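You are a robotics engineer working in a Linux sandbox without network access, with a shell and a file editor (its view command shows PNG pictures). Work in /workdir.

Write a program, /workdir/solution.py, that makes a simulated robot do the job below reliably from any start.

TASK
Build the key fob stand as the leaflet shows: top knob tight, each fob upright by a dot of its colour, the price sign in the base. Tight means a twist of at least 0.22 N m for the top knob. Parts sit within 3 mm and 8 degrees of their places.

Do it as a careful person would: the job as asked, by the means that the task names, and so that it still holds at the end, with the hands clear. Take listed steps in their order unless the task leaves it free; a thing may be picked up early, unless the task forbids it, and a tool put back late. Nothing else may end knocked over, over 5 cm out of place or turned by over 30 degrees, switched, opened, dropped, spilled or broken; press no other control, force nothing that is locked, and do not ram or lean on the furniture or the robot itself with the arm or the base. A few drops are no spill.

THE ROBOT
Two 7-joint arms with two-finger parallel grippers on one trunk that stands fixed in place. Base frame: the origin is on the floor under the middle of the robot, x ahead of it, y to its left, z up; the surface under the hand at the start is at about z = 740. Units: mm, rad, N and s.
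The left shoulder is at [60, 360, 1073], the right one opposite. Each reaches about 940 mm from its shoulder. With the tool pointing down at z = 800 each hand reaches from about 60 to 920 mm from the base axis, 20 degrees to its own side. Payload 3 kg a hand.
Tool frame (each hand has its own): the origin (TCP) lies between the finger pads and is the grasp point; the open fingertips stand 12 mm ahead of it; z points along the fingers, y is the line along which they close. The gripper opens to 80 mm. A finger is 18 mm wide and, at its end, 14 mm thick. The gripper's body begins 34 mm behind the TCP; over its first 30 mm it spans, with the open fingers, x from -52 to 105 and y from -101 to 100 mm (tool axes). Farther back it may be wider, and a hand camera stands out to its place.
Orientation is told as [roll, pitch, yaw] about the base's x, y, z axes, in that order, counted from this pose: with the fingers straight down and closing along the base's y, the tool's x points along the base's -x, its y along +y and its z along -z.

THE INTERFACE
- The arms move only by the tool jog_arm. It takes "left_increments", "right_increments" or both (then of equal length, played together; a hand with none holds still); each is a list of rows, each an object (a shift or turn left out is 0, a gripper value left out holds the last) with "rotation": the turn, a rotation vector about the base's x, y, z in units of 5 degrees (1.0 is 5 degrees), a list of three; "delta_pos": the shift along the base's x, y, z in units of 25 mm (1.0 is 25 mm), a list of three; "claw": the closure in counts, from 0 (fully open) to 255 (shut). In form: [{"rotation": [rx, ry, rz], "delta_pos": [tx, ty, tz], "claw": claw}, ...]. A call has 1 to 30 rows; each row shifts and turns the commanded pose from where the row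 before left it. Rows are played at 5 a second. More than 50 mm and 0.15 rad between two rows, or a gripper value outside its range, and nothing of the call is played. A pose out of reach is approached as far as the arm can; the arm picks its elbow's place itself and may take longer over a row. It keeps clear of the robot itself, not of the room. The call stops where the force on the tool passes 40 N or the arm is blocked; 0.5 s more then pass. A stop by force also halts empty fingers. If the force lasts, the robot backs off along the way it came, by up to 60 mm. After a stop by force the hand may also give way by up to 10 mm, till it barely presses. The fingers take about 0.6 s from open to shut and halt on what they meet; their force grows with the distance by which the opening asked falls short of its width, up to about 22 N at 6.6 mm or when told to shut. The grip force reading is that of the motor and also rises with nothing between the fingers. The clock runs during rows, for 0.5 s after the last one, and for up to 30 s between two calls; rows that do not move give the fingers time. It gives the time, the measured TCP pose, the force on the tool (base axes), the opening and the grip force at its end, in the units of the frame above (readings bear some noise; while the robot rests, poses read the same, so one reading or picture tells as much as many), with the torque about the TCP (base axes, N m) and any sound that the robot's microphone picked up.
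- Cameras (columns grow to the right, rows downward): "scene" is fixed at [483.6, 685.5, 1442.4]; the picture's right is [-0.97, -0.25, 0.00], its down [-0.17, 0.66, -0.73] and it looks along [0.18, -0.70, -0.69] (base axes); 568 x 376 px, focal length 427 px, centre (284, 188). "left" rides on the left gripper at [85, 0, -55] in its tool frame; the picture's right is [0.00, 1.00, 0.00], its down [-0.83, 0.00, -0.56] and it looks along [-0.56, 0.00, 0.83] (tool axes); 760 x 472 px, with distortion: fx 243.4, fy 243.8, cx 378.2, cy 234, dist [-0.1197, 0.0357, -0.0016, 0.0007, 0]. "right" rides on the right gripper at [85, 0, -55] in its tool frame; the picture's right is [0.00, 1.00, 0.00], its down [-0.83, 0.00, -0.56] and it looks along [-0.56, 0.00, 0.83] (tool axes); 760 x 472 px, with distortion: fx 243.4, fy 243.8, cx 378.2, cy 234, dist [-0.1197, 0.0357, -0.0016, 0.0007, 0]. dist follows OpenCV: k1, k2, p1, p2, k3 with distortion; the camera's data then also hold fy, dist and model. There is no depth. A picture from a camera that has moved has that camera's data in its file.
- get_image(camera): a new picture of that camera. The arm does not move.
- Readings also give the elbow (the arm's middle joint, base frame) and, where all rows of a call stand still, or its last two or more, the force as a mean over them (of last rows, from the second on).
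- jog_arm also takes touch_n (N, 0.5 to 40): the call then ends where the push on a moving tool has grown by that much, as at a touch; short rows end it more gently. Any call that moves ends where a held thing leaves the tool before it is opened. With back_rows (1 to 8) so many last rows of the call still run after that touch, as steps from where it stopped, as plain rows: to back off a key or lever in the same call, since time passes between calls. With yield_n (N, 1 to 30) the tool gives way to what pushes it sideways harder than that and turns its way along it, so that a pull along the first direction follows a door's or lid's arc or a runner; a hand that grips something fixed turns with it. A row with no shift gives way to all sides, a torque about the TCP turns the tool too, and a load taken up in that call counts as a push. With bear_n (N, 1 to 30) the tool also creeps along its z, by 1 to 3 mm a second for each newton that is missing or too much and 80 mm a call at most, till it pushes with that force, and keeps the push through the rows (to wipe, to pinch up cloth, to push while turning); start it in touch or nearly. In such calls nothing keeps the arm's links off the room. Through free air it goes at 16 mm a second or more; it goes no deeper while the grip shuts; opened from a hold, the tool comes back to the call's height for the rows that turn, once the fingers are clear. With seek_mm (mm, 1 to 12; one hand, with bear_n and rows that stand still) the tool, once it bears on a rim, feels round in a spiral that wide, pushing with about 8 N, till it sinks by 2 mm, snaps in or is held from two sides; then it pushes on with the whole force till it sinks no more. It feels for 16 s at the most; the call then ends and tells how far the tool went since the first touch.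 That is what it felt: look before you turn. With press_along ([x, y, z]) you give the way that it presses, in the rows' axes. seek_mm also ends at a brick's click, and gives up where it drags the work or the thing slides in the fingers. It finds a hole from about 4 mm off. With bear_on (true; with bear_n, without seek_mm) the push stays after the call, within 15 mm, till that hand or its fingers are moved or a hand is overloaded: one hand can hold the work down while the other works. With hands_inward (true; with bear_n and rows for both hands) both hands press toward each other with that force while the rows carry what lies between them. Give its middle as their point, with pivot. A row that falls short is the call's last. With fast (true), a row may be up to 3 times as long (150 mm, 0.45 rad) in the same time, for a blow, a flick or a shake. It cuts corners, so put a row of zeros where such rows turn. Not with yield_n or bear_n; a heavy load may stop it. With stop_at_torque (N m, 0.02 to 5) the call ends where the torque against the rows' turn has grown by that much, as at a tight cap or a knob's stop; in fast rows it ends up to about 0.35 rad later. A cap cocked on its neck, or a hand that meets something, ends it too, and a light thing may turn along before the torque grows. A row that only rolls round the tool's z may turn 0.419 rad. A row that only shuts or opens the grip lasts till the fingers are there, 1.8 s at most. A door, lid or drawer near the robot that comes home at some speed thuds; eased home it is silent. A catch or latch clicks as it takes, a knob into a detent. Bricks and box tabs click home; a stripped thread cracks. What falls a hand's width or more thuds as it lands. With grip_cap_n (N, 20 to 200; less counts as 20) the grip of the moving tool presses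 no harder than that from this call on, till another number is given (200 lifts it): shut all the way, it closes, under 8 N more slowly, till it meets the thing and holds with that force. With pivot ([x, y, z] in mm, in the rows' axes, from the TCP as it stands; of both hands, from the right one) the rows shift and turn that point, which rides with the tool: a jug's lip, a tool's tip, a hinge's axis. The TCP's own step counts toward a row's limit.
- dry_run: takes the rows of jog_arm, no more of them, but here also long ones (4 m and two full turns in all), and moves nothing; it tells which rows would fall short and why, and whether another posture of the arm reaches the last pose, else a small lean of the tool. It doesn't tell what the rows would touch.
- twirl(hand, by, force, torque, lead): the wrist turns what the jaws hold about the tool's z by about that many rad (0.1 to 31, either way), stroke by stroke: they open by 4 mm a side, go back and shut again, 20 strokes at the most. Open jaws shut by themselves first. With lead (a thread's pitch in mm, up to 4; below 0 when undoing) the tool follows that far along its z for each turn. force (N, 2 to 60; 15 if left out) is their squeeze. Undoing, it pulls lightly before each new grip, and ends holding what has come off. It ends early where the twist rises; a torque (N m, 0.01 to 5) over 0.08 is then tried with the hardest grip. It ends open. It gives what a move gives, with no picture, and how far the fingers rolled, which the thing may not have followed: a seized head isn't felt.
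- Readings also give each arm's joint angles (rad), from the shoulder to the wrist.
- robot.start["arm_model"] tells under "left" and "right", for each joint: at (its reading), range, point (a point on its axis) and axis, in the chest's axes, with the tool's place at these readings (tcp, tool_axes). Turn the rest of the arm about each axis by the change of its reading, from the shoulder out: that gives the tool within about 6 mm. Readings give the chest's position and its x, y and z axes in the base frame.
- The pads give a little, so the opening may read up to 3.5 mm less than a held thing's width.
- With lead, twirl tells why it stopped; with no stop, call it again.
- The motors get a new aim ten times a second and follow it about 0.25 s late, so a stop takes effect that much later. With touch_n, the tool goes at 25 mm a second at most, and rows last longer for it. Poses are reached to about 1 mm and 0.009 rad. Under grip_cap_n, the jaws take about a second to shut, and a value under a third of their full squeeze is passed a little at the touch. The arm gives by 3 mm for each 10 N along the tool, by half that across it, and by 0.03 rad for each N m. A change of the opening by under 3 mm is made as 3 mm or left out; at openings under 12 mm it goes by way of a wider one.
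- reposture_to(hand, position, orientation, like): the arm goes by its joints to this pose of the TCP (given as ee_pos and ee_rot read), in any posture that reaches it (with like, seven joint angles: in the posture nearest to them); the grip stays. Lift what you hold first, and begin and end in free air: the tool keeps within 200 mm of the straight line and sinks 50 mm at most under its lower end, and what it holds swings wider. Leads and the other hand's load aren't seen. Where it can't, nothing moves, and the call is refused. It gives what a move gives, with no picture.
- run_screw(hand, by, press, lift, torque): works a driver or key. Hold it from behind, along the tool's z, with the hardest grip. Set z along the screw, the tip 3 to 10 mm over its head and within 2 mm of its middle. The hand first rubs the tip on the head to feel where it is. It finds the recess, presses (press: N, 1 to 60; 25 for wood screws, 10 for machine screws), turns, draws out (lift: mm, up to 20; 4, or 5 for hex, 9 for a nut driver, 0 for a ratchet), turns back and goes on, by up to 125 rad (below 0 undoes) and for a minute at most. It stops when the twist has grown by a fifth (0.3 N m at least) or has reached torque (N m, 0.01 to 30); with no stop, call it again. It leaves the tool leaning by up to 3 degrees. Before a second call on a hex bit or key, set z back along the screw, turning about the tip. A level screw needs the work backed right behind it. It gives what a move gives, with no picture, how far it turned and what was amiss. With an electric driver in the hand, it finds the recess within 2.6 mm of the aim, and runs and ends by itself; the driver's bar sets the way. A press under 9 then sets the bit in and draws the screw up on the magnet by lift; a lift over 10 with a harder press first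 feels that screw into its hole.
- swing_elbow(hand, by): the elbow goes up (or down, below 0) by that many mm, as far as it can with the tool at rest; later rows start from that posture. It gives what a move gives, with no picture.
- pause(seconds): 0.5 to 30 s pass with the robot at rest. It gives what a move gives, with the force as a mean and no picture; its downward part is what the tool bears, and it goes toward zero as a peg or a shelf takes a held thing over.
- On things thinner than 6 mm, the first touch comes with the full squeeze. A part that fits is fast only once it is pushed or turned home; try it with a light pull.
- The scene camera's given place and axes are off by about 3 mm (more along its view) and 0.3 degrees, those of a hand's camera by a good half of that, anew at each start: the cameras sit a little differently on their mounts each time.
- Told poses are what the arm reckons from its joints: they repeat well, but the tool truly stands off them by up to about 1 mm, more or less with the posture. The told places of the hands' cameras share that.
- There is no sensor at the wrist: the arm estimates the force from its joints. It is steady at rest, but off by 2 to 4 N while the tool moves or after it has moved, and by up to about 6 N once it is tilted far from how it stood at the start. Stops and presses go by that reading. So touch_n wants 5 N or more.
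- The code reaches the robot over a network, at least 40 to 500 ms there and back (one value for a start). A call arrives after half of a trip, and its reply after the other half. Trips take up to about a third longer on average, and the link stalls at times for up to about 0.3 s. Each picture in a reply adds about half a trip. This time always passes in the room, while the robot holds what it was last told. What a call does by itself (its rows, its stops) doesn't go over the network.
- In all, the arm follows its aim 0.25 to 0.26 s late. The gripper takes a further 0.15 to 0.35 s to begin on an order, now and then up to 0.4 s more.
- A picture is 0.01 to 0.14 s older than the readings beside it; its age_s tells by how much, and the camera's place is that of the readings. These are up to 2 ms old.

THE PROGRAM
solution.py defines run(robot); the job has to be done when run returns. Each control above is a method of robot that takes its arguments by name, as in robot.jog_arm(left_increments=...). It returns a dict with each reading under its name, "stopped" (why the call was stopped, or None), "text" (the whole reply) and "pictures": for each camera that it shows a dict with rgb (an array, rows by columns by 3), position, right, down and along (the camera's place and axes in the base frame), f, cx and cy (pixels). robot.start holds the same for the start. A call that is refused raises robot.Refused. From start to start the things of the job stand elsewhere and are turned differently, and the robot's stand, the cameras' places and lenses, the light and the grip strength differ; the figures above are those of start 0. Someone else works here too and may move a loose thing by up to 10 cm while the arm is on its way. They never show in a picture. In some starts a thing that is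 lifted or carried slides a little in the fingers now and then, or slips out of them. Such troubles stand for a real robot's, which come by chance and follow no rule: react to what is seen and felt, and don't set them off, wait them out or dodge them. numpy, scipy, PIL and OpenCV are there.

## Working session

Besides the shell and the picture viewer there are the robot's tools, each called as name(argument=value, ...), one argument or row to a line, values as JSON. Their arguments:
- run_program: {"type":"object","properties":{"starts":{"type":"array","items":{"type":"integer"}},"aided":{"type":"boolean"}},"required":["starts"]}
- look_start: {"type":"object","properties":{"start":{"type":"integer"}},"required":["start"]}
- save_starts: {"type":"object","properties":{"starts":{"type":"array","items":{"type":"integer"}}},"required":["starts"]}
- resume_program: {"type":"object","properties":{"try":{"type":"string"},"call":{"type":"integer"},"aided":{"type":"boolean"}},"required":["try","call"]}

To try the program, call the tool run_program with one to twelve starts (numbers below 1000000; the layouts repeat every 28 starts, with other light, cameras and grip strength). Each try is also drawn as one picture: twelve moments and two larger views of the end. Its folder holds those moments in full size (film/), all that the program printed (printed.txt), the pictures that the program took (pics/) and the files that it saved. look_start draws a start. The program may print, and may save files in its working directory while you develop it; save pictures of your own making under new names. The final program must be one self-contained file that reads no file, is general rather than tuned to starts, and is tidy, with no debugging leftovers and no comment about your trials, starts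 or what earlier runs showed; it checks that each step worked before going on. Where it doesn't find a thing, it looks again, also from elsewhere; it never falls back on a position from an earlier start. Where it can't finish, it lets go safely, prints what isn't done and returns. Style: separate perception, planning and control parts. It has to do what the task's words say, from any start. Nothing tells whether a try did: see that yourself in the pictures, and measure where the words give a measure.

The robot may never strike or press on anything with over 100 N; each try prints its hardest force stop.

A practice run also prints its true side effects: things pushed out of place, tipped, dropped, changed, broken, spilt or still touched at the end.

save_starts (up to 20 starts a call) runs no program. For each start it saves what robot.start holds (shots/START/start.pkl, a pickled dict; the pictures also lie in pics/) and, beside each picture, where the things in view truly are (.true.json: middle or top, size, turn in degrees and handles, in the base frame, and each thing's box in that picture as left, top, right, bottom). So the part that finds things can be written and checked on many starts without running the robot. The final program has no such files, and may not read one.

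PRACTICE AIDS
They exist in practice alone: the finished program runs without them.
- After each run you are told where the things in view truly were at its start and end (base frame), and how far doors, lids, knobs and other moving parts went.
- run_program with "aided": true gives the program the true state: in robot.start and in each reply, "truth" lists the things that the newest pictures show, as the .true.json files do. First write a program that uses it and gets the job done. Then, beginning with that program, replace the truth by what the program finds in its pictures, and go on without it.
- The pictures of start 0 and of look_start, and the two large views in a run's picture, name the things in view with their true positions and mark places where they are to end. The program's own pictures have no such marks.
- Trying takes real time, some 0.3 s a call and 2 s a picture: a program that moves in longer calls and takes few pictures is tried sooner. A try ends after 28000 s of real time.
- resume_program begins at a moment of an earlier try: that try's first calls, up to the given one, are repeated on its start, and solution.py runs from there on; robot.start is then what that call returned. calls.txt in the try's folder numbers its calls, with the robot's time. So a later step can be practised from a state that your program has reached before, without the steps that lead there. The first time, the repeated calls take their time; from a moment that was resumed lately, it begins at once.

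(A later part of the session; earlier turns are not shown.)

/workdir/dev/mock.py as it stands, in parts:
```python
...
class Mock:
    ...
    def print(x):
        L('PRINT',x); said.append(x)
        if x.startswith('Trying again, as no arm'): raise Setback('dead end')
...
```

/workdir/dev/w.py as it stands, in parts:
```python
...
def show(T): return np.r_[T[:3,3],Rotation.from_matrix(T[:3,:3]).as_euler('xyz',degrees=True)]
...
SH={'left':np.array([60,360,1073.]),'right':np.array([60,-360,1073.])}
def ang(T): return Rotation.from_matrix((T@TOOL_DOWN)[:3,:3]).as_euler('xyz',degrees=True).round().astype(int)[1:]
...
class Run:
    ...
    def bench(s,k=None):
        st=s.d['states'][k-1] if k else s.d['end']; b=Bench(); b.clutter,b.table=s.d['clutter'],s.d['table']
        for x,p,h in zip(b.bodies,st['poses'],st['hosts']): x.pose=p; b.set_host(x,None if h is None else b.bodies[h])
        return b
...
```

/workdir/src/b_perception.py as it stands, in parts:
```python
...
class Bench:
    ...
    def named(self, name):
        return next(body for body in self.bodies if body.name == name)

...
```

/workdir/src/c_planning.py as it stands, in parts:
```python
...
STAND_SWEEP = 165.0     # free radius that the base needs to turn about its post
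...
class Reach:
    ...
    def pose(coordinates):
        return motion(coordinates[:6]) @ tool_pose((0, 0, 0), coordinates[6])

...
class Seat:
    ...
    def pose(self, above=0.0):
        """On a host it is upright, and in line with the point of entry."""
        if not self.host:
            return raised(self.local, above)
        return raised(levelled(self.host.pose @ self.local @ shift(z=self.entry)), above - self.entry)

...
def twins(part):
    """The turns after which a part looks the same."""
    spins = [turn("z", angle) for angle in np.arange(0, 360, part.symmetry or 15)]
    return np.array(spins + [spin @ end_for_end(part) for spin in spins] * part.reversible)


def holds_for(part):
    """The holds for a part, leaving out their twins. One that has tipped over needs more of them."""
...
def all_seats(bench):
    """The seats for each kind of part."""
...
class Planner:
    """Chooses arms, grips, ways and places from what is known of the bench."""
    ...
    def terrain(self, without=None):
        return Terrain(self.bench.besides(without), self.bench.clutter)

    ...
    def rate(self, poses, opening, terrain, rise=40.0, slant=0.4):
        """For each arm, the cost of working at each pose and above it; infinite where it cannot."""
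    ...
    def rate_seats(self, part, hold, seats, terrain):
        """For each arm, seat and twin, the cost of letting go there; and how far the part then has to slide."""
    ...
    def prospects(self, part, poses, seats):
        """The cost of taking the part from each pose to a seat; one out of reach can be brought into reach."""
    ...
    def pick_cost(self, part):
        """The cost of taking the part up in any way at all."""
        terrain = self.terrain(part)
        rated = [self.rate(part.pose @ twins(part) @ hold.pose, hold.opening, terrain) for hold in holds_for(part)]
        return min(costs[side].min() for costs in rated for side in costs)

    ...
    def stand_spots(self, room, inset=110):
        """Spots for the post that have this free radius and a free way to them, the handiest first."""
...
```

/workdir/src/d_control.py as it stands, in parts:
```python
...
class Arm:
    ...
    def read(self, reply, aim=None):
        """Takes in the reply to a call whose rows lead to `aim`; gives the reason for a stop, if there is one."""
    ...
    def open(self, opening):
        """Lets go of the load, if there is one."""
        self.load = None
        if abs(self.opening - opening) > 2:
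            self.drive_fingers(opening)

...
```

```bash
cd /workdir && cat src/e_job.py; cat dev/w.py; ls runs/051_start150 | head -20
```

```text
# =============================================================================
# The job
# =============================================================================

PATIENCE = 14           # steps in a row that may seat nothing
KNOB_TORQUE = 0.45      # N m
SURVEY_SPOTS = {"left": ((540, 170), (700, 130), (740, 400), (540, 470)),
                "right": ((540, -130), (700, -70), (740, -330), (540, -430))}
# Where to feel for a hole, in mm along the part's own axes. Each round begins with a fresh look.
PECKS = (((0, 0), (1, 0), (-1, 0), (0, 0.9), (0, -0.9)),
         ((0, 0), (1.8, 0), (-1.8, 0), (0.9, 0.9), (-0.9, -0.9)),
         ((0, 0), (-0.9, 0.9), (0.9, -0.9), (2.7, 0), (-2.7, 0)))


class Job:
    def __init__(self, robot):
        self.arms = {side: Arm(robot, side) for side in ("left", "right")}
        self.bench = Bench()
        self.planner = Planner(self.bench, {side: arm.shoulder for side, arm in self.arms.items()})
        self.seats = all_seats(self.bench)
        self.seated = {}        # the parts that are in place, each with its seat
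        self.lost = []          # things that have to be looked for
        self.found = []         # things that have been looked for since the last part was seated
        self.ways_back = {}     # how to put back each part that has been taken up
        self.knob_tight = False

    @property
    def to_place(self):
        return [part for part in self.bench.parts if part not in self.seated]

    def free_seats(self, name):
        return [seat for seat in self.seats[name] if seat not in self.seated.values()]

    # ---- the steps of the leaflet ----

    def build(self):
        self.survey()
        most, idle = 0, 0
        while self.to_place:
            try:
                self.recover()
                self.next_step()
            except Setback as setback:
                print(f"Trying again, as {setback}.")
                self.note_lost(setback.lost)
            most, idle = (len(self.seated), 0) if len(self.seated) > most else (most, idle + 1)
            if idle > PATIENCE:
                raise Setback("the work does not get on")

    def next_step(self):
        if self.bench.knob in self.seated and not self.knob_tight:
            return self.tighten_knob()
        for name in dict.fromkeys(part.name for part in self.to_place):
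            parts = sorted((part for part in self.to_place if part.name == name), key=lambda part: not part.tipped)
            on_post = parts[0] in self.bench.stack
            actions = [self.bring, self.move_base_for if on_post else self.move_stand_for]
            if on_post and not parts[0].tipped:
                actions.reverse()
            actions += [self.right_tier, self.drag]
            if any(action(part) for action, part in itertools.product(actions, parts)):
                return
            if on_post:
                break
        if self.to_place:
            raise Setback(f"no arm can take the {self.to_place[0].name} to its place", self.to_place[0])

    def bring(self, part):
        """Takes a part to its seat or to a better place on the table, if an arm can."""
        seats, on_edge = self.free_seats(part.name), "tier" in part.name and 48 < tilt(part.pose) < 132
        transfer = (on_edge and self.choose(self.planner.letdowns(part))
                    or self.choose(self.planner.transfers(part, seats))
                    or self.choose(self.planner.relays(part, seats)))
        if transfer:
            with self.learning(self.arms[transfer.side], part, transfer.pick_pose(), transfer.place_pose()):
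                self.carry_out(self.arms[transfer.side], transfer)
        return bool(transfer)

    def tighten_knob(self):
        base, knob = self.bench.base, self.bench.knob
        holds = self.planner.knob_holds(levelled(base.pose), (0,))
        if not holds:
            raise Setback("no arm can turn the knob", base)
        side, hold = holds[0]
        arm, pose = self.arms[side], levelled(base.pose) @ hold.pose
        self.reach_for(arm, base, hold)
        tight = any(arm.run_down(knob) and arm.wring(shift(*arm.pose[:3, 3] - pose[:3, 3]) @ pose, KNOB_TORQUE)
                    for _ in range(7))
        self.withdraw(arm)
        knob.move_to(self.seated[knob].pose(-KNOB_THREAD))
        if not tight:
            raise Setback("the knob does not come tight")
        self.confirm(arm, knob)
        self.knob_tight = True

    # ---- looking ----

    def survey(self):
        for height in (325, 290, 360):
            views = []
            for side, arm in self.arms.items():
                self.overhead(arm, tool_pose((*arm.pose[:2, 3], TABLE_Z + height)))
                self.overhead(arm, arm.rest_pose)
            for side, arm in self.arms.items():
                shots = []
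                for spot in SURVEY_SPOTS[side]:
                    self.overhead(arm, tool_pose((*spot, TABLE_Z + height)))
                    shots.append(arm.picture())
                self.overhead(arm, arm.rest_pose)
                arm.camera.calibrate(shots)
                views += [arm.camera.view(*shot) for shot in shots]
            missing = self.bench.survey(views)
            if not missing:
                return
        raise Setback("these are not to be seen: " + ", ".join(thing.name for thing in missing))

    def views_of(self, point, above):
        """Pictures of a point from one side after the other."""
        sides = sorted(self.arms, key=lambda side: length(self.arms[side].shoulder - point))
        for side, aside in itertools.product(sides, (0, 60, -60, 120, -120)):
            arm, pose = self.arms[side], self.planner.viewpoint(side, point, aside, 30, above)
            if self.can_travel(arm, pose):
                self.travel(arm, pose)
                arm.open(80)
                yield arm.look()

    def find(self, body):
        """Looks for a body around the place where it last was, and then from close by."""
        views, around = [], np.r_[body.middle[:2], TABLE_Z]
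        for view in self.views_of(around, 170):
            views.append(view)
            if len(views) >= 2 and self.bench.search(body, views, around, 200 + 40 * len(views)):
                closer = list(itertools.islice(self.views_of(body.middle, 90), 3)) if body.tipped else []
                if not closer or self.bench.search(body, closer, body.middle, 60):
                    return
        raise Setback(f"the {body.name} is not to be seen")

    def measure(self, arm, body):
        """Measures a body from where the hand is."""
        view, whole = arm.look(), self.bench.whole_of(body)
        if not self.bench.refine(whole, [view]):
            raise Setback(f"the {whole.name} is not where it was", whole)
        # What sits on another thing may be hidden by its neighbours; it is known well enough from that thing.
        if body is not whole and not self.bench.refine(body, [view]) and body.tipped:
            raise Setback(f"the {body.name} is not where it was", body)
        return view

    def confirm(self, arm, part):
        """Makes sure that a part sits where it was put."""
        if part in self.bench.stack:
            self.travel(arm, self.planner.viewpoint(arm.side, part.middle))
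        views = itertools.chain([arm.look()], itertools.islice(self.views_of(part.middle, 120), 2))
        if not any(self.bench.sits(part, view) for view in views):
            raise Setback(f"the {part.name} does not sit in its place", part)

    # ---- after a setback ----

    @contextmanager
    def learning(self, arm, part, pick, place):
        """Where the hand is blocked at one of these poses, the planner is told to try another way next time."""
        try:
            yield
        except Setback as setback:
            if isinstance(setback, Blocked):
                self.planner.avoid(arm.side, place if arm.load else pick)
            setback.lost = setback.lost or part
            raise

    def note_lost(self, body):
        for one in (self.bench.whole_of(body), body) if body else ():
            if one not in self.lost:
                self.lost.append(one)

    def recover(self):
        self.free_hands()
        while self.lost:
            body = self.lost[0]
            self.find(body)
            self.found.append(self.lost.pop(0))
            self.seated.pop(body, None)
            for seat in self.free_seats(body.name) if body in self.bench.parts else ():
                if seat.holds(body):
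                    self.seated[body] = seat
                    self.bench.set_host(body, seat.host)
            if "tier" in body.name and body.tipped:
                self.find(self.bench.base)      # a falling tier is heavy enough to shift it
        self.knob_tight &= self.bench.knob in self.seated

    def free_hands(self):
        """Puts what a hand holds back where it came from or, failing that, on a free spot."""
        for arm in self.arms.values():
            transfer = self.ways_back.pop(arm.load, None)
            if arm.load in self.bench.parts and not transfer:
                self.note_lost(arm.load)
                transfer = self.planner.way_down(arm.side, arm.load, Hold(arm.grip, round(arm.load_width)))
            if transfer:
                with self.learning(arm, arm.load, arm.aim, transfer.place_pose()):
                    arm.follow(self.planner.carry_route(transfer, arm.aim))
                    self.insert(arm, transfer)
        self.lower_loads()

    def lower_loads(self):
        """Sets what a hand holds straight down on whatever is under it."""
        for arm in self.arms.values():
            if arm.load:
                self.note_lost(arm.load)
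                arm.feel(raised(arm.aim, TABLE_Z - 4 - arm.load.surface(8)[:, 2].min()), 4, 14)
                arm.open(min(arm.opening + FINGER_ROOM, 80))
                self.withdraw(arm)

    # ---- moving about ----

    def overhead(self, arm, pose):
        if not arm.is_at(pose):
            arm.move([pose])

    def route(self, arm, pose):
        return self.planner.route(arm.side, arm.aim, pose, arm.opening)

    def make_way_for(self, arm):
        """Sends the other arm to rest, and this one too if it has got into an awkward posture."""
        for other in sorted(self.arms.values(), key=lambda other: other is arm):
            if other is not arm or other.swivel > 55 or other.bent_over:
                self.send_to_rest(other)

    def send_to_rest(self, arm):
        """With its wrist bent over backwards, an arm has to go to some other pose high up, and on by its joints."""
        detours = [tool_pose((*spot, arm.rest_pose[2, 3]), 0, pitch)
                   for pitch in (-60, -45, 0) for spot in (arm.pose[:2, 3], *SURVEY_SPOTS[arm.side])]
        ways = (self.route(arm, pose) for pose in [arm.rest_pose, *detours])
        way = [] if arm.is_at(arm.rest_pose) else next(filter(arm.can_follow, ways), None)
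        if way is None:
            arm.struggle_up()
        else:
            arm.move(way)
        if arm.swivel > 22 or not arm.is_at(arm.rest_pose):
            arm.unwind()

    def travel(self, arm, pose):
        self.make_way_for(arm)
        arm.move(self.route(arm, pose))

    def can_travel(self, arm, pose, *further):
        self.make_way_for(arm)
        return arm.can_follow([*self.route(arm, pose), *further])

    def withdraw(self, arm):
        arm.move([self.planner.hover(arm.aim, arm.opening)], 15)

    # ---- handling the parts ----

    def choose(self, transfers):
        """The first of these transfers that the robot says it can follow."""
        for transfer in transfers[:12]:
            arm, pick, place = self.arms[transfer.side], transfer.pick_pose(), transfer.place_pose()
            way = self.planner.carry_route(transfer, raised(pick, self.planner.lift(transfer.part)))
            if self.can_travel(arm, pick) and self.can_travel(arm, pick, *way, place, raised(place, 55)):
                return transfer
        return None

    def carry_out(self, arm, transfer):
        part, seat = transfer.part, transfer.seat
        if transfer.hides_seat:
            self.travel(arm, transfer.ready_pose())
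            self.measure(arm, seat.host)
        self.reach_for(arm, part, transfer.hold)
        self.deliver(arm, transfer)
        if seat.host:
            self.confirm(arm, part)
            self.seated[part], self.found = seat, []
        elif not seat.steady:
            self.note_lost(part)

    def deliver(self, arm, transfer):
        """Shuts the fingers on the part, takes it to its seat and leaves it there."""
        part = transfer.part
        lifted = raised(arm.aim, self.planner.lift(part))
        way = self.planner.carry_route(transfer, lifted)
        self.ways_back[part] = self.planner.way_back(transfer)
        arm.grasp(part, transfer.hold)
        self.bench.set_host(part, None)
        arm.move([lifted], 6)
        arm.follow(way)
        self.insert(arm, transfer)

    def reach_for(self, arm, body, hold):
        """Brings the open fingers around a body, after a look at it from just above."""
        self.travel(arm, self.planner.hover(body.pose @ hold.pose, hold.opening, arm.opening))
        arm.open(hold.opening)
        gone = [part for part in self.bench.missing(self.measure(arm, body)) if part not in self.found]
        if gone:
            raise Setback(f"the {gone[0].name} has been moved", gone[0])
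        pose = (body.pose if body.tipped else levelled(body.pose)) @ hold.pose
        arm.move([raised(pose, arm.aim[2, 3] - pose[2, 3])])
        if hold.shallow:
            left = arm.feel(raised(pose, -3), 1.5) - 3
            body.move_to(raised(body.pose, left + TIP_CLEARANCE))
            arm.move([raised(arm.aim, TIP_CLEARANCE)])
        else:
            left = arm.feel(pose, 5, 9)
        if left > 3:
            self.withdraw(arm)
            raise Blocked(f"something is in the way of the fingers at the {body.name}", body)

    def take_aim(self, arm, transfer):
        """Measures the seat, if the load leaves it in view, and how the load sits in the fingers."""
        part = transfer.part
        view = arm.look() if transfer.hides_seat else self.measure(arm, transfer.seat.host)
        grip = self.bench.grip_seen(part, view, arm.grip)
        if grip is None:
            self.ways_back.pop(part, None)
            raise Setback(f"the {part.name} has shifted in the fingers")
        arm.carry(part, grip)

    def engage(self, arm, transfer):
        """Lowers the load, feeling about for the hole if need be; gives the tool's pose for the seated part."""
        seat = transfer.seat
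        for pecks in PECKS:
            if seat.host:
                self.take_aim(arm, transfer)
            ready, rim = arm.aim, 0.0
            for peck in pecks:
                seated = seat.pose() @ transfer.twin @ shift(*peck) @ arm.grip
                arm.move([raised(seated, arm.aim[2, 3] - seated[2, 3])])
                left = arm.feel(raised(seated, seat.entry - 12 if seat.slides else -3),
                                1.5 if transfer.hold.shallow else 3)
                if left < max(7, min(rim - 3, 11)) or not seat.entry:
                    return seated
                rim = left
                arm.play([raised(arm.aim, 4)])
            arm.move([ready], 6)
        raise Blocked(f"the {transfer.part.name} does not go into its place", transfer.part)

    def insert(self, arm, transfer):
        """Sets the load in its seat and lets go."""
        part, seat = transfer.part, transfer.seat
        seated = self.engage(arm, transfer)
        if seat.slides:
            arm.feel(raised(seated, transfer.drop), 5, 9)
        arm.open(transfer.hold.opening)
        arm.follow(arm.path(seat.way_out, 5))
        part.move_to(righted(part, seat.pose() @ transfer.twin))
        self.bench.set_host(part, seat.host)
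        self.withdraw(arm)

    # ---- parts that the fingers cannot get around ----

    def drag(self, part):
        """Presses the shut fingers on a lying part and pulls it to a better place, if there is one."""
        for side, hold, pull in self.planner.drags(part, self.free_seats(part.name))[:12]:
            arm, press = self.arms[side], part.pose @ hold.pose
            if self.can_travel(arm, press, shift(*pull) @ press):
                with self.learning(arm, part, press, press):
                    self.reach_for(arm, part, hold)
                self.note_lost(part)
                part.move_to(shift(*pull) @ part.pose)
                arm.wipe(pull)
                self.withdraw(arm)
                return True
        return False

    def right_tier(self, tier):
        """Turns a tier over where it lies, if it is upside down and there is room."""
        for _, side, up, down in self.planner.turnovers(tier)[:60:3] if "tier" in tier.name and tier.overturned else ():
            arm, way = self.arms[side], up.low_way() + up.steep_way()[-1:] + down.low_way()[::-1]
            if self.can_travel(arm, *way):
                with self.learning(arm, tier, way[0], way[-1]):
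                    self.reach_for(arm, tier, Hold(inverse(tier.pose) @ way[0], 80, shallow=True))
                    self.note_lost(tier)
                    self.turn_over(arm, tier, up, down)
                return True
        return False

    def turn_over(self, arm, tier, up, down):
        """Stands a tier on its edge, takes a deeper hold of it, and lets it down on its other face."""
        rim, steep_way = Hold(down.grip(4), DISC_THICKNESS), up.steep_way()
        transfer = Transfer(0, arm.side, tier, down.deep_hold(), down.seat(), np.eye(4))
        arm.follow(arm.path([raised(pose, 1) for pose in up.low_way()], 5))
        tier.move_to(arm.pose @ inverse(rim.pose))
        arm.grasp(tier, rim)
        arm.follow(arm.path(steep_way, 8))
        arm.open(DISC_THICKNESS + 6)
        arm.feel(transfer.pick_pose(), 4)
        self.deliver(arm, transfer)

    # ---- handling the stand ----

    def move_base_for(self, part):
        """Moves the base by its post, if that makes the rest of the stack easier."""
        base, stack = self.bench.base, self.bench.stack
        spot = self.planner.better_spot(stack[stack.index(part):])
        if spot is None:
            return False
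        goal = shift(*(spot - base.pose[:2, 3])) @ base.pose
        return self.move_stand(goal, self.planner.post_holds(goal))

    def move_stand_for(self, part):
        """Moves and turns the stand by its knob, if that brings the part or its seat within reach."""
        names = dict.fromkeys(other.name for other in [part, *self.to_place])
        goal = self.planner.stand_goal(part, [self.free_seats(name) for name in names])
        return goal is not None and self.move_stand(goal, self.planner.knob_holds(goal))

    def move_stand(self, goal, holds):
        """Uses the first of these holds that the robot says it can follow, if there is one."""
        for side, hold in holds[:12]:
            arm, pick, place = self.arms[side], levelled(self.bench.base.pose) @ hold.pose, goal @ hold.pose
            if self.can_travel(arm, pick, raised(place, 25)):
                with self.learning(arm, self.bench.base, pick, place):
                    self.shift_stand(arm, hold, goal)
                return True
            self.planner.avoid(side, place)
        return False

    def shift_stand(self, arm, hold, goal):
        """Lifts the stand a little and sets it down at the goal."""
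        base = self.bench.base
        self.reach_for(arm, base, hold)
        height = arm.pose[2, 3]
        arm.grasp(base, hold)
        end = goal @ arm.grip
        end = raised(end, height - end[2, 3])
        arm.move([raised(arm.aim, STAND_LIFT + 3), raised(end, STAND_LIFT + 3)], 10, 5)
        arm.feel(raised(end, -3), 3, 14)
        arm.open(hold.opening)
        base.move_to(goal)
        self.withdraw(arm)
        self.travel(arm, self.planner.viewpoint(arm.side, base.middle))
        self.measure(arm, base)

    def finish(self):
        """Lets go of everything and takes the hands clear."""
        for step in (self.free_hands, self.lower_loads, *[lambda: self.make_way_for(None)] * 2):
            try:
                step()
            except Setback as setback:
                print(f"On the way out, {setback}.")


def run(robot):
    job = Job(robot)
    try:
        job.build()
    except Setback as setback:
        print(f"Stopped, as {setback}.")
    job.finish()
    undone = [f"{part.name} not in place" for part in job.to_place] + ["knob not tight"] * (not job.knob_tight)
    print("Not done: " + ", ".join(undone) + "." if undone else "The key fob stand is built.")
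import sys,pickle,json,glob,time,numpy as np,cv2
np.set_printoptions(precision=2,suppress=True,linewidth=200)
for _f in sorted(glob.glob('/workdir/src/*.py')): exec(compile(open(_f).read(),_f,'exec'),globals())
def save(n,rgb): cv2.imwrite('/workdir/tmp/'+n,np.ascontiguousarray(np.asarray(rgb)[...,::-1]))
def gam(im,g=0.7): return (255*(np.clip(im,0,255)/255.)**g).astype(np.uint8)
M3={'left':[-1.84,.76,-4.37,-2.02,.5,.54],'right':[-1.11,1.66,4.73,.04,.29,-2.67]}
def tool(l):
    T=np.eye(4); T[:3,:3]=l['R']; T[:3,3]=l['p']; return T
def view3(l,tone=(4.6,-.06,-.1)):
    v=View(l['pic'],make_hand(l['w'],tool(l)),np.zeros(3),np.array(tone,np.float32)); m=np.array(M3[l['side']])
    v.origin=v.origin+v.axes.T@m[:3]; v.axes=Rotation.from_rotvec(m[3:]/1000).as_matrix().T@v.axes; return v
def overlay(v,bodies,others=(),z=3,size=None,allv=False):
    if allv: P=np.vstack([apply(b.pose,s.edges(1.5,apply(inverse(b.pose),v.origin))[0]) for b in bodies for s in b.solids])
    else: P=visible_edges(v,bodies,Scene(list(bodies)+[o for o in others if o not in bodies]+[v.hand]))[0]
    uv=v.project(P); uv=uv[v.shows(uv)]
    c=(uv.min(0)+uv.max(0))/2 if len(uv) else np.array([380,236.])
    if size: z=min(8,size/(np.ptp(uv,axis=0).max()+20)) if len(uv) else 1; w=h=size
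    else: w,h=(int(k*z) for k in v.rgb.shape[1::-1]); c=np.array(v.rgb.shape[1::-1])/2
    A=np.array([[z,0,w/2-z*c[0]],[0,z,h/2-z*c[1]]])
    im=gam(cv2.warpAffine(v.rgb,A,(w,h),flags=cv2.INTER_CUBIC),0.6)
    for p in uv*z+A[:,2]: cv2.circle(im,(int(round(p[0])),int(round(p[1]))),1,(255,255,0),-1)
    return im
def grid(ims,n):
    ims=list(ims)+[np.zeros_like(ims[0])]*(-len(ims)%n)
    return np.vstack([np.hstack(ims[k:k+n]) for k in range(0,len(ims),n)])
def truth(layout):
    T={}
    for c in ('scene','left','right'):
        for t in json.load(open(f'/workdir/shots/{layout%28}/pics/000_{c}.true.json'))['things']:
            l=T.setdefault(t['name'],[])
            if not any(np.allclose(t['centre'],o['centre'],atol=2) for o in l): l.append(t)
    return T
def at(x,y,yaw=0,z=740): return shift(x,y,z)@turn('z',yaw)
def show(T): return np.r_[T[:3,3],Rotation.from_matrix(T[:3,:3]).as_euler('xyz',degrees=True)]
def survey(s):
    S=pickle.load(open(f'/workdir/data/survey{s}.pkl','rb')); st=pickle.load(open(f'/workdir/shots/{s%28}/start.pkl','rb')); V=[]
    for side in ('left','right'):
        c=Camera(st['pictures'][side],tool(dict(p=st[side+'_ee_pos'],R=Rotation.from_euler('xyz',st[side+'_ee_rot']).as_matrix()@np.diag([-1.,1,-1]))))
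        sh=[(l['pic'],l['w']) for l in S if l['side']==side]; c.calibrate(sh); V+=[c.view(*x) for x in sh]
    return V
def kit(): return [make_base(),make_rack(),make_tier('large tier',190),make_tier('small tier',112),make_holder(),make_sleeve('orange sleeve','orange',44),make_sleeve('long sleeve','walnut',54),make_sleeve('short sleeve','walnut',20),make_knob()]
def render(v,bodies):
    px=np.stack(np.meshgrid(np.arange(760),np.arange(472)),-1)
    flat=cv2.undistortPointsIter(((px-v.centre)/v.focal).reshape(-1,1,2),np.eye(3),v.distortion,None,None,(3,30,1e-7))
    d,c=Scene(bodies).cast(v.origin,unit(np.c_[flat[:,0],np.ones(len(flat))])@v.axes); return d.reshape(472,760),c.reshape(472,760)
def world(s):
    P=pickle.load(open(f'/workdir/data/poses{s}.pkl','rb')); K=kit()
    for b in K: b.move_to(P[b.name])
    return K
SH={'left':np.array([60,360,1073.]),'right':np.array([60,-360,1073.])}
def ang(T): return Rotation.from_matrix((T@TOOL_DOWN)[:3,:3]).as_euler('xyz',degrees=True).round().astype(int)[1:]
def desc(t): return f"{t.side[0]} c{t.cost:.1f} {ang(t.pick_pose())}>{ang(t.place_pose(0))[1]} d{t.drop:.0f}"
class Run:
    def __init__(s,name):
        s.dir=sorted(glob.glob(f'/workdir/runs/*{name}'))[-1]; s.d=pickle.load(open(s.dir+'/states.pkl','rb'))
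        s.files=[f for f in sorted(glob.glob(s.dir+'/pics/*.png')) if not f.split('/')[-1].startswith('000')]
        s.files=s.files[len(s.files)-len(s.d['states']):]
    def view(s,k):
        st=s.d['states'][k-1]; pic=dict(st['cam'],rgb=cv2.imread(s.files[k-1])[...,::-1]); c=Camera.__new__(Camera)
        c.to_tool,c.mount_error,c.table_tone=s.d['end']['cams'][st['side']]; return c.view(pic,st['arms'][st['side']][1])
    def bench(s,k=None):
        st=s.d['states'][k-1] if k else s.d['end']; b=Bench(); b.clutter,b.table=s.d['clutter'],s.d['table']
        for x,p,h in zip(b.bodies,st['poses'],st['hosts']): x.pose=p; b.set_host(x,None if h is None else b.bodies[h])
        return b
def crop(v,P,size=300,mm=130):
    c=v.project(np.array(P,float)); z=size/(mm*v.focal[0]/length(np.array(P)-v.origin)); A=np.array([[z,0,size/2-z*c[0]],[0,z,size/2-z*c[1]]])
    return gam(cv2.warpAffine(v.rgb,A,(size,size),flags=cv2.INTER_CUBIC),0.6)
calls.txt
film
film.png
log.txt
pics
printed.txt
solution.py
states.pkl
```

```bash
cd /workdir && cat > tmp/t150.py <<'EOF'
exec(open('dev/w.py').read())
R=Run('051_start150'); B=R.bench(93); P=Planner(B,SH); S=all_seats(B)
for b in (B.base,B.rack,B.named('holder'),B.named('sign')): print(b.name,show(b.pose))
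print('table',B.table.reshape(-1,2))
sg=B.named('sign')
print('pick',P.pick_cost(sg),'prospect',P.prospects(sg,[sg.pose],S['sign']),'tipped',sg.tipped)
T=P.terrain(sg)
for h in holds_for(sg):
    print(ang(h.pose),P.rate(sg.pose@twins(sg)@h.pose,h.opening,T), P.rate_seats(sg,h,S['sign'],T)[0])
print(P.stand_spots(STAND_SWEEP))
print(P.stand_spots(0))
EOF
python3 tmp/t150.py; grep -n "stand_goal\|shift_stand\|PRINT" runs/051_start150/log.txt | head -40 | cut -c1-200
```

```text
base [758.3   74.4  737.24   0.06  -0.51 -83.84]
rack [ 743.98 -189.06  739.18    0.17    0.04    1.9 ]
holder [ 900.41 -244.27  740.     -0.     -0.      1.67]
sign [ 900.53 -244.1   783.32 -179.99    0.   -178.56]
table [[ 981.38  105.5 ]
 [ 916.63  363.03]
 [ 913.85  371.52]
 [ 910.14  380.02]
 [ 905.51  388.28]
 [ 900.09  396.04]
 [ 894.05  403.08]
 [ 887.61  409.28]
 [ 881.01  414.56]
 [ 874.44  418.94]
 [ 868.07  422.49]
 [ 862.01  425.3 ]
 [ 856.34  427.49]
 [ 851.08  429.15]
 [ 846.24  430.4 ]
 [ 841.35  431.38]
 [ 646.68  461.44]
 [ 639.53  459.75]
 [ 635.37  456.75]
 [ 632.37  452.59]
 [ 630.68  445.44]
 [ 629.79  229.06]
 [ 668.11 -284.29]
 [ 882.65 -283.78]
 [ 918.62 -282.37]
 [ 962.49 -146.81]
 [ 964.44 -140.13]
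 [ 965.63 -132.28]
 [ 981.38  105.5 ]]
pick 0.7444390971615789 prospect [inf] tipped True
[-24   0] {'left': array([inf, inf]), 'right': array([inf, inf])} {'left': array([[2.04,  inf]]), 'right': array([[inf, inf]])}
[-22   0] {'left': array([inf, inf]), 'right': array([inf, inf])} {'left': array([[2.17,  inf]]), 'right': array([[inf, inf]])}
[-27   0] {'left': array([inf, inf]), 'right': array([inf, inf])} {'left': array([[0.7, inf]]), 'right': array([[inf, inf]])}
[-18   0] {'left': array([inf, inf]), 'right': array([inf, inf])} {'left': array([[3.2, inf]]), 'right': array([[inf, inf]])}
[-45   0] {'left': array([inf, inf]), 'right': array([inf, inf])} {'left': array([[inf, inf]]), 'right': array([[inf, inf]])}
[ 24 180] {'left': array([inf, inf]), 'right': array([0.97,  inf])} {'left': array([[inf, inf]]), 'right': array([[inf, inf]])}
[ 22 180] {'left': array([inf, inf]), 'right': array([1.32,  inf])} {'left': array([[inf, inf]]), 'right': array([[inf, inf]])}
[ 27 180] {'left': array([inf, inf]), 'right': array([0.74,  inf])} {'left': array([[inf, inf]]), 'right': array([[inf, inf]])}
[ 18 180] {'left': array([inf, inf]), 'right': array([2.31,  inf])} {'left': array([[inf, inf]]), 'right': array([[inf, inf]])}
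[ 45 180] {'left': array([inf, inf]), 'right': array([inf, inf])} {'left': array([[inf, inf]]), 'right': array([[inf, inf]])}
[-40   0] {'left': array([inf, inf]), 'right': array([inf, inf])} {'left': array([[0.7, inf]]), 'right': array([[inf, inf]])}
[-40   0] {'left': array([inf, inf]), 'right': array([inf, inf])} {'left': array([[inf, inf]]), 'right': array([[inf, inf]])}
[-40   0] {'left': array([inf, inf]), 'right': array([inf, inf])} {'left': array([[0.7, inf]]), 'right': array([[inf, inf]])}
[-40   0] {'left': array([inf, inf]), 'right': array([inf, inf])} {'left': array([[inf, inf]]), 'right': array([[inf, inf]])}
[-45 180] {'left': array([inf, inf]), 'right': array([inf, inf])} {'left': array([[inf, inf]]), 'right': array([[inf, inf]])}
[-45 180] {'left': array([inf, inf]), 'right': array([inf, inf])} {'left': array([[inf, inf]]), 'right': array([[inf, inf]])}
[-45 180] {'left': array([inf, inf]), 'right': array([inf, inf])} {'left': array([[inf, inf]]), 'right': array([[inf, inf]])}
[-45 180] {'left': array([inf, inf]), 'right': array([inf, inf])} {'left': array([[inf, inf]]), 'right': array([[inf, inf]])}
[-60 180] {'left': array([inf, inf]), 'right': array([inf, inf])} {'left': array([[inf, inf]]), 'right': array([[inf, inf]])}
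[-60 180] {'left': array([inf, inf]), 'right': array([inf, inf])} {'left': array([[inf, inf]]), 'right': array([[inf, inf]])}
[-60 180] {'left': array([inf, inf]), 'right': array([inf, inf])} {'left': array([[inf, inf]]), 'right': array([[inf, inf]])}
[-60 180] {'left': array([inf, inf]), 'right': array([inf, inf])} {'left': array([[inf, inf]]), 'right': array([[inf, inf]])}
[-75 180] {'left': array([inf, inf]), 'right': array([inf, inf])} {'left': array([[inf, inf]]), 'right': array([[inf, inf]])}
[-75 180] {'left': array([inf, inf]), 'right': array([inf, inf])} {'left': array([[inf, inf]]), 'right': array([[inf, inf]])}
[-75 180] {'left': array([inf, inf]), 'right': array([inf, inf])} {'left': array([[inf, inf]]), 'right': array([[inf, inf]])}
[-75 180] {'left': array([inf, inf]), 'right': array([inf, inf])} {'left': array([[inf, inf]]), 'right': array([[inf, inf]])}
[-90   0] {'left': array([inf, inf]), 'right': array([inf, inf])} {'left': array([[inf, inf]]), 'right': array([[inf, inf]])}
[-90   0] {'left': array([inf, inf]), 'right': array([inf, inf])} {'left': array([[inf, inf]]), 'right': array([[inf, inf]])}
[-90   0] {'left': array([inf, inf]), 'right': array([inf, inf])} {'left': array([[inf, inf]]), 'right': array([[inf, inf]])}
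[-90   0] {'left': array([inf, inf]), 'right': array([inf, inf])} {'left': array([[inf, inf]]), 'right': array([[inf, inf]])}
[-75   0] {'left': array([inf, inf]), 'right': array([inf, inf])} {'left': array([[inf, inf]]), 'right': array([[inf, inf]])}
[-75   0] {'left': array([inf, inf]), 'right': array([inf, inf])} {'left': array([[inf, inf]]), 'right': array([[inf, inf]])}
[-75   0] {'left': array([inf, inf]), 'right': array([inf, inf])} {'left': array([[inf, inf]]), 'right': array([[inf, inf]])}
[-75   0] {'left': array([inf, inf]), 'right': array([inf, inf])} {'left': array([[inf, inf]]), 'right': array([[inf, inf]])}
[-60   0] {'left': array([inf, inf]), 'right': array([inf, inf])} {'left': array([[inf, inf]]), 'right': array([[inf, inf]])}
[-60   0] {'left': array([inf, inf]), 'right': array([inf, inf])} {'left': array([[inf, inf]]), 'right': array([[inf, inf]])}
[-60   0] {'left': array([inf, inf]), 'right': array([inf, inf])} {'left': array([[inf, inf]]), 'right': array([[inf, inf]])}
[-60   0] {'left': array([inf, inf]), 'right': array([inf, inf])} {'left': array([[inf, inf]]), 'right': array([[inf, inf]])}
[-45   0] {'left': array([inf, inf]), 'right': array([inf, inf])} {'left': array([[inf, inf]]), 'right': array([[inf, inf]])}
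[-45   0] {'left': array([inf, inf]), 'right': array([inf, inf])} {'left': array([[inf, inf]]), 'right': array([[inf, inf]])}
[-45   0] {'left': array([inf, inf]), 'right': array([inf, inf])} {'left': array([[inf, inf]]), 'right': array([[inf, inf]])}
[-45   0] {'left': array([inf, inf]), 'right': array([inf, inf])} {'left': array([[inf, inf]]), 'right': array([[inf, inf]])}
[-30   0] {'left': array([inf, inf]), 'right': array([inf, inf])} {'left': array([[0.7, inf]]), 'right': array([[inf, inf]])}
[-30   0] {'left': array([inf, inf]), 'right': array([inf, inf])} {'left': array([[inf, inf]]), 'right': array([[inf, inf]])}
[-30   0] {'left': array([inf, inf]), 'right': array([inf, inf])} {'left': array([[0.7, inf]]), 'right': array([[inf, inf]])}
[-30   0] {'left': array([inf, inf]), 'right': array([inf, inf])} {'left': array([[inf, inf]]), 'right': array([[inf, inf]])}
[30  0] {'left': array([inf, inf]), 'right': array([inf, inf])} {'left': array([[inf, inf]]), 'right': array([[inf, inf]])}
[30  0] {'left': array([inf, inf]), 'right': array([inf, inf])} {'left': array([[inf, inf]]), 'right': array([[inf, inf]])}
[30  0] {'left': array([inf, inf]), 'right': array([inf, inf])} {'left': array([[inf, inf]]), 'right': array([[inf, inf]])}
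[30  0] {'left': array([inf, inf]), 'right': array([inf, inf])} {'left': array([[inf, inf]]), 'right': array([[inf, inf]])}
[45  0] {'left': array([inf, inf]), 'right': array([inf, inf])} {'left': array([[ inf, 0.79]]), 'right': array([[inf, inf]])}
[45  0] {'left': array([inf, inf]), 'right': array([inf, inf])} {'left': array([[inf, inf]]), 'right': array([[inf, inf]])}
[45  0] {'left': array([inf, inf]), 'right': array([inf, inf])} {'left': array([[ inf, 0.79]]), 'right': array([[inf, inf]])}
[45  0] {'left': array([inf, inf]), 'right': array([inf, inf])} {'left': array([[inf, inf]]), 'right': array([[inf, inf]])}
[60  0] {'left': array([inf, inf]), 'right': array([inf, inf])} {'left': array([[ inf, 0.72]]), 'right': array([[inf, inf]])}
[60  0] {'left': array([inf, inf]), 'right': array([inf, inf])} {'left': array([[inf, inf]]), 'right': array([[inf, inf]])}
[60  0] {'left': array([inf, inf]), 'right': array([inf, inf])} {'left': array([[ inf, 0.72]]), 'right': array([[inf, inf]])}
[60  0] {'left': array([inf, inf]), 'right': array([inf, inf])} {'left': array([[inf, inf]]), 'right': array([[inf, inf]])}
[75  0] {'left': array([inf, inf]), 'right': array([inf, inf])} {'left': array([[inf, inf]]), 'right': array([[inf, inf]])}
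[75  0] {'left': array([inf, inf]), 'right': array([inf, inf])} {'left': array([[inf, inf]]), 'right': array([[inf, inf]])}
[75  0] {'left': array([inf, inf]), 'right': array([inf, inf])} {'left': array([[inf, inf]]), 'right': array([[inf, inf]])}
[75  0] {'left': array([inf, inf]), 'right': array([inf, inf])} {'left': array([[inf, inf]]), 'right': array([[inf, inf]])}
[90  0] {'left': array([inf, inf]), 'right': array([inf, inf])} {'left': array([[inf, inf]]), 'right': array([[inf, inf]])}
[90  0] {'left': array([inf, inf]), 'right': array([inf, inf])} {'left': array([[inf, inf]]), 'right': array([[inf, inf]])}
[90  0] {'left': array([inf, inf]), 'right': array([inf, inf])} {'left': array([[inf, inf]]), 'right': array([[inf, inf]])}
[90  0] {'left': array([inf, inf]), 'right': array([inf, inf])} {'left': array([[inf, inf]]), 'right': array([[inf, inf]])}
[ 75 180] {'left': array([inf, inf]), 'right': array([inf, inf])} {'left': array([[inf, inf]]), 'right': array([[inf, inf]])}
[ 75 180] {'left': array([inf, inf]), 'right': array([inf, inf])} {'left': array([[inf, inf]]), 'right': array([[inf, inf]])}
[ 75 180] {'left': array([inf, inf]), 'right': array([inf, inf])} {'left': array([[inf, inf]]), 'right': array([[inf, inf]])}
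[ 75 180] {'left': array([inf, inf]), 'right': array([inf, inf])} {'left': array([[inf, inf]]), 'right': array([[inf, inf]])}
[ 60 180] {'left': array([inf, inf]), 'right': array([inf, inf])} {'left': array([[inf, inf]]), 'right': array([[inf, inf]])}
[ 60 180] {'left': array([inf, inf]), 'right': array([inf, inf])} {'left': array([[inf, inf]]), 'right': array([[inf, inf]])}
[ 60 180] {'left': array([inf, inf]), 'right': array([inf, inf])} {'left': array([[inf, inf]]), 'right': array([[inf, inf]])}
[ 60 180] {'left': array([inf, inf]), 'right': array([inf, inf])} {'left': array([[inf, inf]]), 'right': array([[inf, inf]])}
[ 45 180] {'left': array([inf, inf]), 'right': array([inf, inf])} {'left': array([[inf, inf]]), 'right': array([[inf, inf]])}
[ 45 180] {'left': array([inf, inf]), 'right': array([inf, inf])} {'left': array([[inf, inf]]), 'right': array([[inf, inf]])}
[ 45 180] {'left': array([inf, inf]), 'right': array([inf, inf])} {'left': array([[inf, inf]]), 'right': array([[inf, inf]])}
[ 45 180] {'left': array([inf, inf]), 'right': array([inf, inf])} {'left': array([[inf, inf]]), 'right': array([[inf, inf]])}
[-35   0] {'left': array([inf, inf]), 'right': array([inf, inf])} {'left': array([[0.7, inf]]), 'right': array([[inf, inf]])}
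[-90   0] {'left': array([inf, inf]), 'right': array([inf, inf])} {'left': array([[inf, inf]]), 'right': array([[inf, inf]])}
[-60   0] {'left': array([inf, inf]), 'right': array([inf, inf])} {'left': array([[inf, inf]]), 'right': array([[inf, inf]])}
[-30   0] {'left': array([inf, inf]), 'right': array([inf, inf])} {'left': array([[0.7, inf]]), 'right': array([[inf, inf]])}
[0 0] {'left': array([inf, inf]), 'right': array([inf, inf])} {'left': array([[inf, inf]]), 'right': array([[inf, inf]])}
[30  0] {'left': array([inf, inf]), 'right': array([inf, inf])} {'left': array([[inf, inf]]), 'right': array([[inf, inf]])}
[60  0] {'left': array([inf, inf]), 'right': array([inf, inf])} {'left': array([[ inf, 0.72]]), 'right': array([[inf, inf]])}
[90  0] {'left': array([inf, inf]), 'right': array([inf, inf])} {'left': array([[inf, inf]]), 'right': array([[inf, inf]])}
[ 0 90] {'left': array([inf, inf]), 'right': array([inf, inf])} {'left': array([[inf, inf]]), 'right': array([[inf, inf]])}
[30 90] {'left': array([inf, inf]), 'right': array([inf, inf])} {'left': array([[inf, inf]]), 'right': array([[inf, inf]])}
[60 90] {'left': array([inf, inf]), 'right': array([inf, inf])} {'left': array([[inf, inf]]), 'right': array([[inf, inf]])}
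[90  0] {'left': array([inf, inf]), 'right': array([inf, inf])} {'left': array([[inf, inf]]), 'right': array([[inf, inf]])}
[ 60 -90] {'left': array([inf, inf]), 'right': array([inf, inf])} {'left': array([[inf, inf]]), 'right': array([[inf, inf]])}
[ 30 -90] {'left': array([inf, inf]), 'right': array([inf, inf])} {'left': array([[inf, inf]]), 'right': array([[inf, inf]])}
[  0 -90] {'left': array([inf, inf]), 'right': array([inf, inf])} {'left': array([[inf, inf]]), 'right': array([[inf, inf]])}
[-30 -90] {'left': array([inf, inf]), 'right': array([inf, inf])} {'left': array([[inf, inf]]), 'right': array([[inf, inf]])}
[-60 -90] {'left': array([inf, inf]), 'right': array([inf, inf])} {'left': array([[inf, inf]]), 'right': array([[inf, inf]])}
[-90   0] {'left': array([inf, inf]), 'right': array([inf, inf])} {'left': array([[inf, inf]]), 'right': array([[inf, inf]])}
[-60  90] {'left': array([inf, inf]), 'right': array([inf, inf])} {'left': array([[inf, inf]]), 'right': array([[inf, inf]])}
[-30  90] {'left': array([inf, inf]), 'right': array([inf, inf])} {'left': array([[inf, inf]]), 'right': array([[inf, inf]])}
[   0 -135] {'left': array([inf, inf]), 'right': array([inf, inf])} {'left': array([[inf, inf]]), 'right': array([[inf, inf]])}
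[   0 -120] {'left': array([inf, inf]), 'right': array([inf, inf])} {'left': array([[inf, inf]]), 'right': array([[inf, inf]])}
[   0 -105] {'left': array([inf, inf]), 'right': array([inf, inf])} {'left': array([[inf, inf]]), 'right': array([[inf, inf]])}
[  0 -90] {'left': array([inf, inf]), 'right': array([inf, inf])} {'left': array([[inf, inf]]), 'right': array([[inf, inf]])}
[  0 -75] {'left': array([inf, inf]), 'right': array([inf, inf])} {'left': array([[inf, inf]]), 'right': array([[inf, inf]])}
[  0 -60] {'left': array([inf, inf]), 'right': array([inf, inf])} {'left': array([[inf, inf]]), 'right': array([[inf, inf]])}
[  0 -45] {'left': array([inf, inf]), 'right': array([inf, inf])} {'left': array([[inf, inf]]), 'right': array([[inf, inf]])}
[ 0 45] {'left': array([inf, inf]), 'right': array([inf, inf])} {'left': array([[inf, inf]]), 'right': array([[inf, inf]])}
[ 0 60] {'left': array([inf, inf]), 'right': array([inf, inf])} {'left': array([[inf, inf]]), 'right': array([[inf, inf]])}
[ 0 75] {'left': array([inf, inf]), 'right': array([inf, inf])} {'left': array([[inf, inf]]), 'right': array([[inf, inf]])}
[ 0 90] {'left': array([inf, inf]), 'right': array([inf, inf])} {'left': array([[inf, inf]]), 'right': array([[inf, inf]])}
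[  0 105] {'left': array([inf, inf]), 'right': array([inf, inf])} {'left': array([[inf, inf]]), 'right': array([[inf, inf]])}
[  0 120] {'left': array([inf, inf]), 'right': array([inf, inf])} {'left': array([[inf, inf]]), 'right': array([[inf, inf]])}
[  0 135] {'left': array([inf, inf]), 'right': array([inf, inf])} {'left': array([[inf, inf]]), 'right': array([[inf, inf]])}
[]
[]
70:  54   125  PRINT Trying again, as the fingers have missed the large tier.
140: 107   252  > shift_stand left H([  0.   0. 184.] z[ 0.5  0.  -0.9] w14+14) [810.  300.5 739.4   0.3  -0.1 -16.8]
309: 236   694  PRINT Trying again, as the red fob has slipped from the fingers.
406: 312   842  = stand_goal red fob -> [ 755.8   69.6  740.     0.     0.  -173.4]
407: 313   842  > shift_stand left H([ -1.6   0.3 219. ] z[ 0.  0. -1.] w36+14) [ 755.8   69.6  740.     0.     0.  -173.4]
541: 409  1041  = stand_goal blue fob -> [757.6  70.3 740.    0.    0.   50.7]
544: 413  1051  > shift_stand left H([ -0.9   0.3 219. ] z[ 0.  0. -1.] w36+14) [757.6  70.3 740.    0.    0.   50.7]
667: 496  1224  = stand_goal green fob -> [758.9  73.1 740.    0.    0.  -84. ]
670: 500  1233  > shift_stand left H([ -0.5  -0.3 219. ] z[ 0.  0. -1.] w36+14) [758.9  73.1 740.    0.    0.  -84. ]
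740: 548  1332  = stand_goal sign -> None
741: 548  1332  PRINT Trying again, as no arm can take the sign to its place.
764: 570  1370  = stand_goal sign -> None
765: 570  1370  PRINT Trying again, as no arm can take the sign to its place.
788: 592  1409  = stand_goal sign -> None
789: 592  1409  PRINT Trying again, as no arm can take the sign to its place.
804: 604  1428  = stand_goal sign -> None
805: 604  1428  PRINT Trying again, as no arm can take the sign to its place.
827: 625  1462  = stand_goal sign -> None
828: 625  1462  PRINT Trying again, as no arm can take the sign to its place.
843: 637  1482  = stand_goal sign -> None
844: 637  1482  PRINT Trying again, as no arm can take the sign to its place.
866: 658  1516  = stand_goal sign -> None
867: 658  1516  PRINT Trying again, as no arm can take the sign to its place.
889: 679  1552  = stand_goal sign -> None
890: 679  1552  PRINT Trying again, as no arm can take the sign to its place.
912: 700  1588  = stand_goal sign -> None
913: 700  1588  PRINT Trying again, as no arm can take the sign to its place.
928: 712  1608  = stand_goal sign -> None
929: 712  1608  PRINT Trying again, as no arm can take the sign to its place.
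944: 724  1626  = stand_goal sign -> None
945: 724  1626  PRINT Trying again, as no arm can take the sign to its place.
967: 745  1659  = stand_goal sign -> None
968: 745  1659  PRINT Trying again, as no arm can take the sign to its place.
990: 766  1696  = stand_goal sign -> None
991: 766  1696  PRINT Trying again, as no arm can take the sign to its place.
1013: 787  1732  = stand_goal sign -> None
1014: 787  1732  PRINT Trying again, as no arm can take the sign to its place.
1036: 808  1768  = stand_goal sign -> None
1037: 808  1768  PRINT Trying again, as no arm can take the sign to its place.
1038: 808  1768  PRINT Stopped, as the work does not get on.<sys>:0: UserWarning: Gimbal lock detected. Setting third angle to zero since it is not possible to uniquely determine all angles.
```

View /workdir/runs/051_start150/film.png

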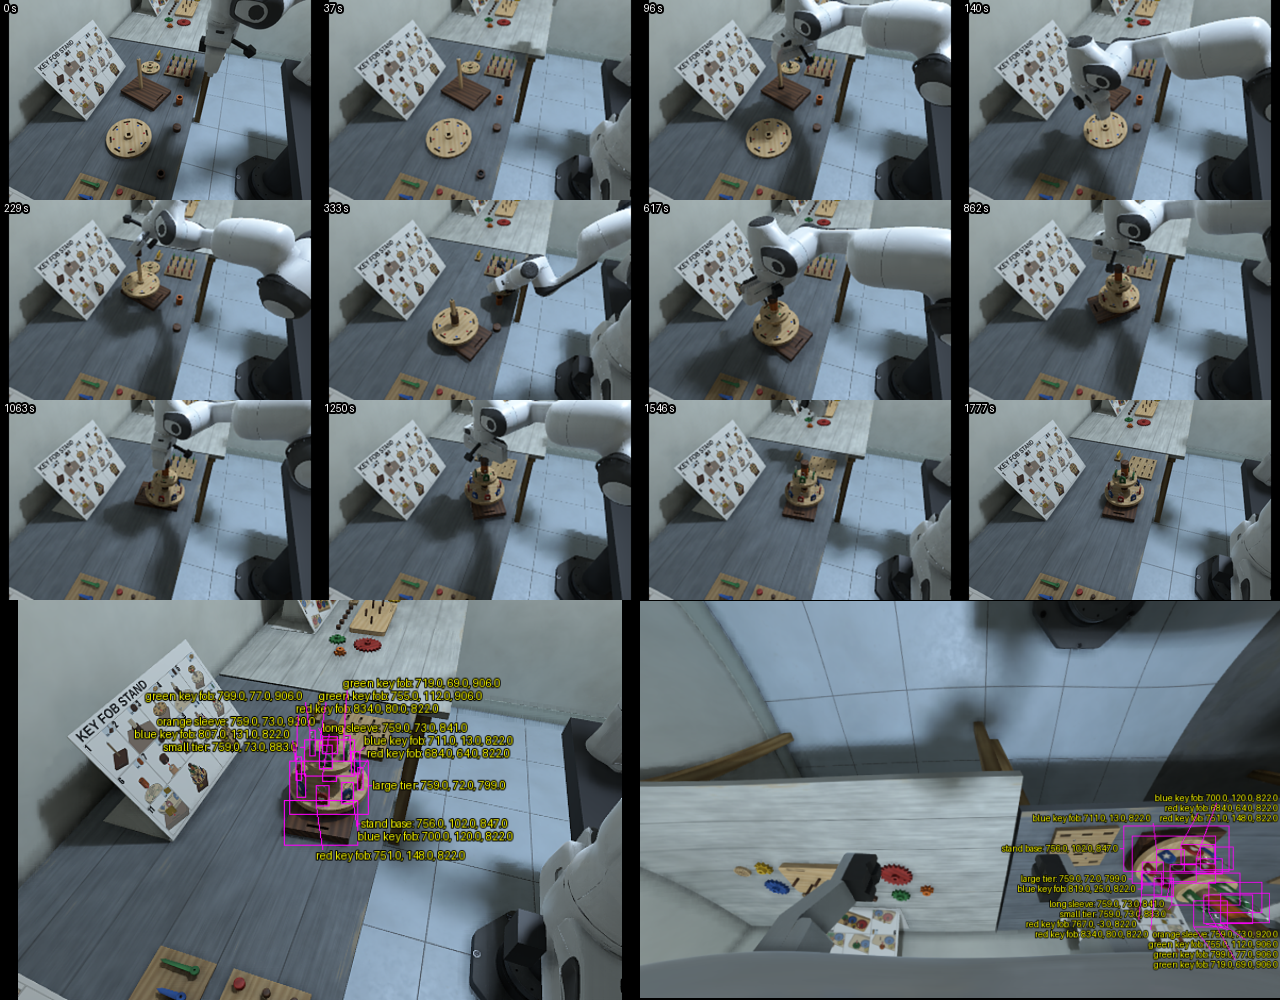

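```bash
cd /workdir && grep -n "^class \|^def \|    def " src/b_perception.py; sed -n '/def make_sign/,/^def /p;/def make_holder/,/^def /p' src/a_model.py
```

```text
14:def camera_pose(picture):
21:def odds_of_colours(tones):
30:class View:
33:    def __init__(self, picture, hand, mount_error=np.zeros(3), table_tone=np.zeros(3)):
44:    def project(self, points):
56:    def shows(self, pixels, border=3):
60:    def tones(self, rgb):
65:    def colour_odds(self):
68:    def render(self, bodies, colours=()):
81:    def behind_hand(self):
85:class Camera:
88:    def __init__(self, picture, tool):
92:    def view(self, picture, opening):
96:    def calibrate(self, shots):
116:def sample(image, pixels, how=cv2.INTER_LINEAR):
121:class Edges:
129:def visible_edges(view, bodies, scene):
150:def measure_edges(view, bodies, scene, reach):
177:def solve_edges(edges, frame, spread, so_far, window):
193:def fit(body, views, others, spread, frame=None):
220:class TopView:
223:    def __init__(self, views, area=WORK_AREA, cell=CELL):
228:    def sights(self, z):
236:    def layer(self, z, colour):
247:    def probes(self, body):
258:        def choose(mask, outside):
269:    def vote(self, probes):
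277:    def proposals(self, body, attitudes):
293:    def sightings(self, body, attitudes, others, count=5):
304:    def clutter(self, bodies):
321:def skin(body):
337:class Hunt:
340:    def __init__(self, part, views, others):
352:    def evidence(self, points, colours):
360:    def scores(self, poses):
370:    def patches(self, area):
380:    def climb(self, point):
384:        def jolted(poses, distance, angle):
401:    def proposals(self, area):
412:    def turned_round(self, pose):
416:    def sighting(self, pose, spread, bonus=0.0):
423:    def telltales_seen(self, pose):
436:    def right_way_round(self, pose):
440:def end_for_end(part):
444:def righted(part, pose, square=False):
459:def standing(body):
464:def presence(body, views, others, least=0.0):
480:def outline(points):
484:class Bench:
487:    def __init__(self):
498:    def named(self, name):
501:    def besides(self, body):
505:    def host_of(self, body):
508:    def whole_of(self, body):
512:    def set_host(self, body, host):
516:    def survey(self, views):
534:    def map_clutter(self, views):
545:    def refine(self, body, views):
552:    def sits(self, part, view):
560:    def missing(self, view):
565:    def grip_seen(self, part, view, grip):
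577:    def search(self, body, views, around, radius):
593:    def hunt(self, part, views, area, likely):
605:    def resting(self, part, pose, gap):
def make_sign():
    """Its top corners are cut off, and its heading is printed near the top of each face."""
    solids = [box("yellow", 7, 50, (0, 36)), box("yellow", 7, 42, (36, 40))]
    solids += [box("yellow", 7, 5.6, 5.6, shift(0, y, 36) @ turn("x", 45)) for y in (-21, 21)]
    heading = tuple(((3.5 * side, y, 32.5), (3.5 * side, y, 7.5), (side, 0, 0))
                    for side in (-1, 1) for y in range(-18, 19, 4))
    return Body("sign", solids, 40, symmetry=180, grip_width=50, grip_height=34, telltales=heading)


def make_holder():
def make_holder():
    return Body("holder", [box("beech", 36, 72, (0, RACK_THICKNESS))], RACK_THICKNESS, symmetry=180,
                riders=[replace(make_sign(), pose=shift(z=RACK_FLOOR))])


def make_hand(opening, pose=np.eye(4)):
```

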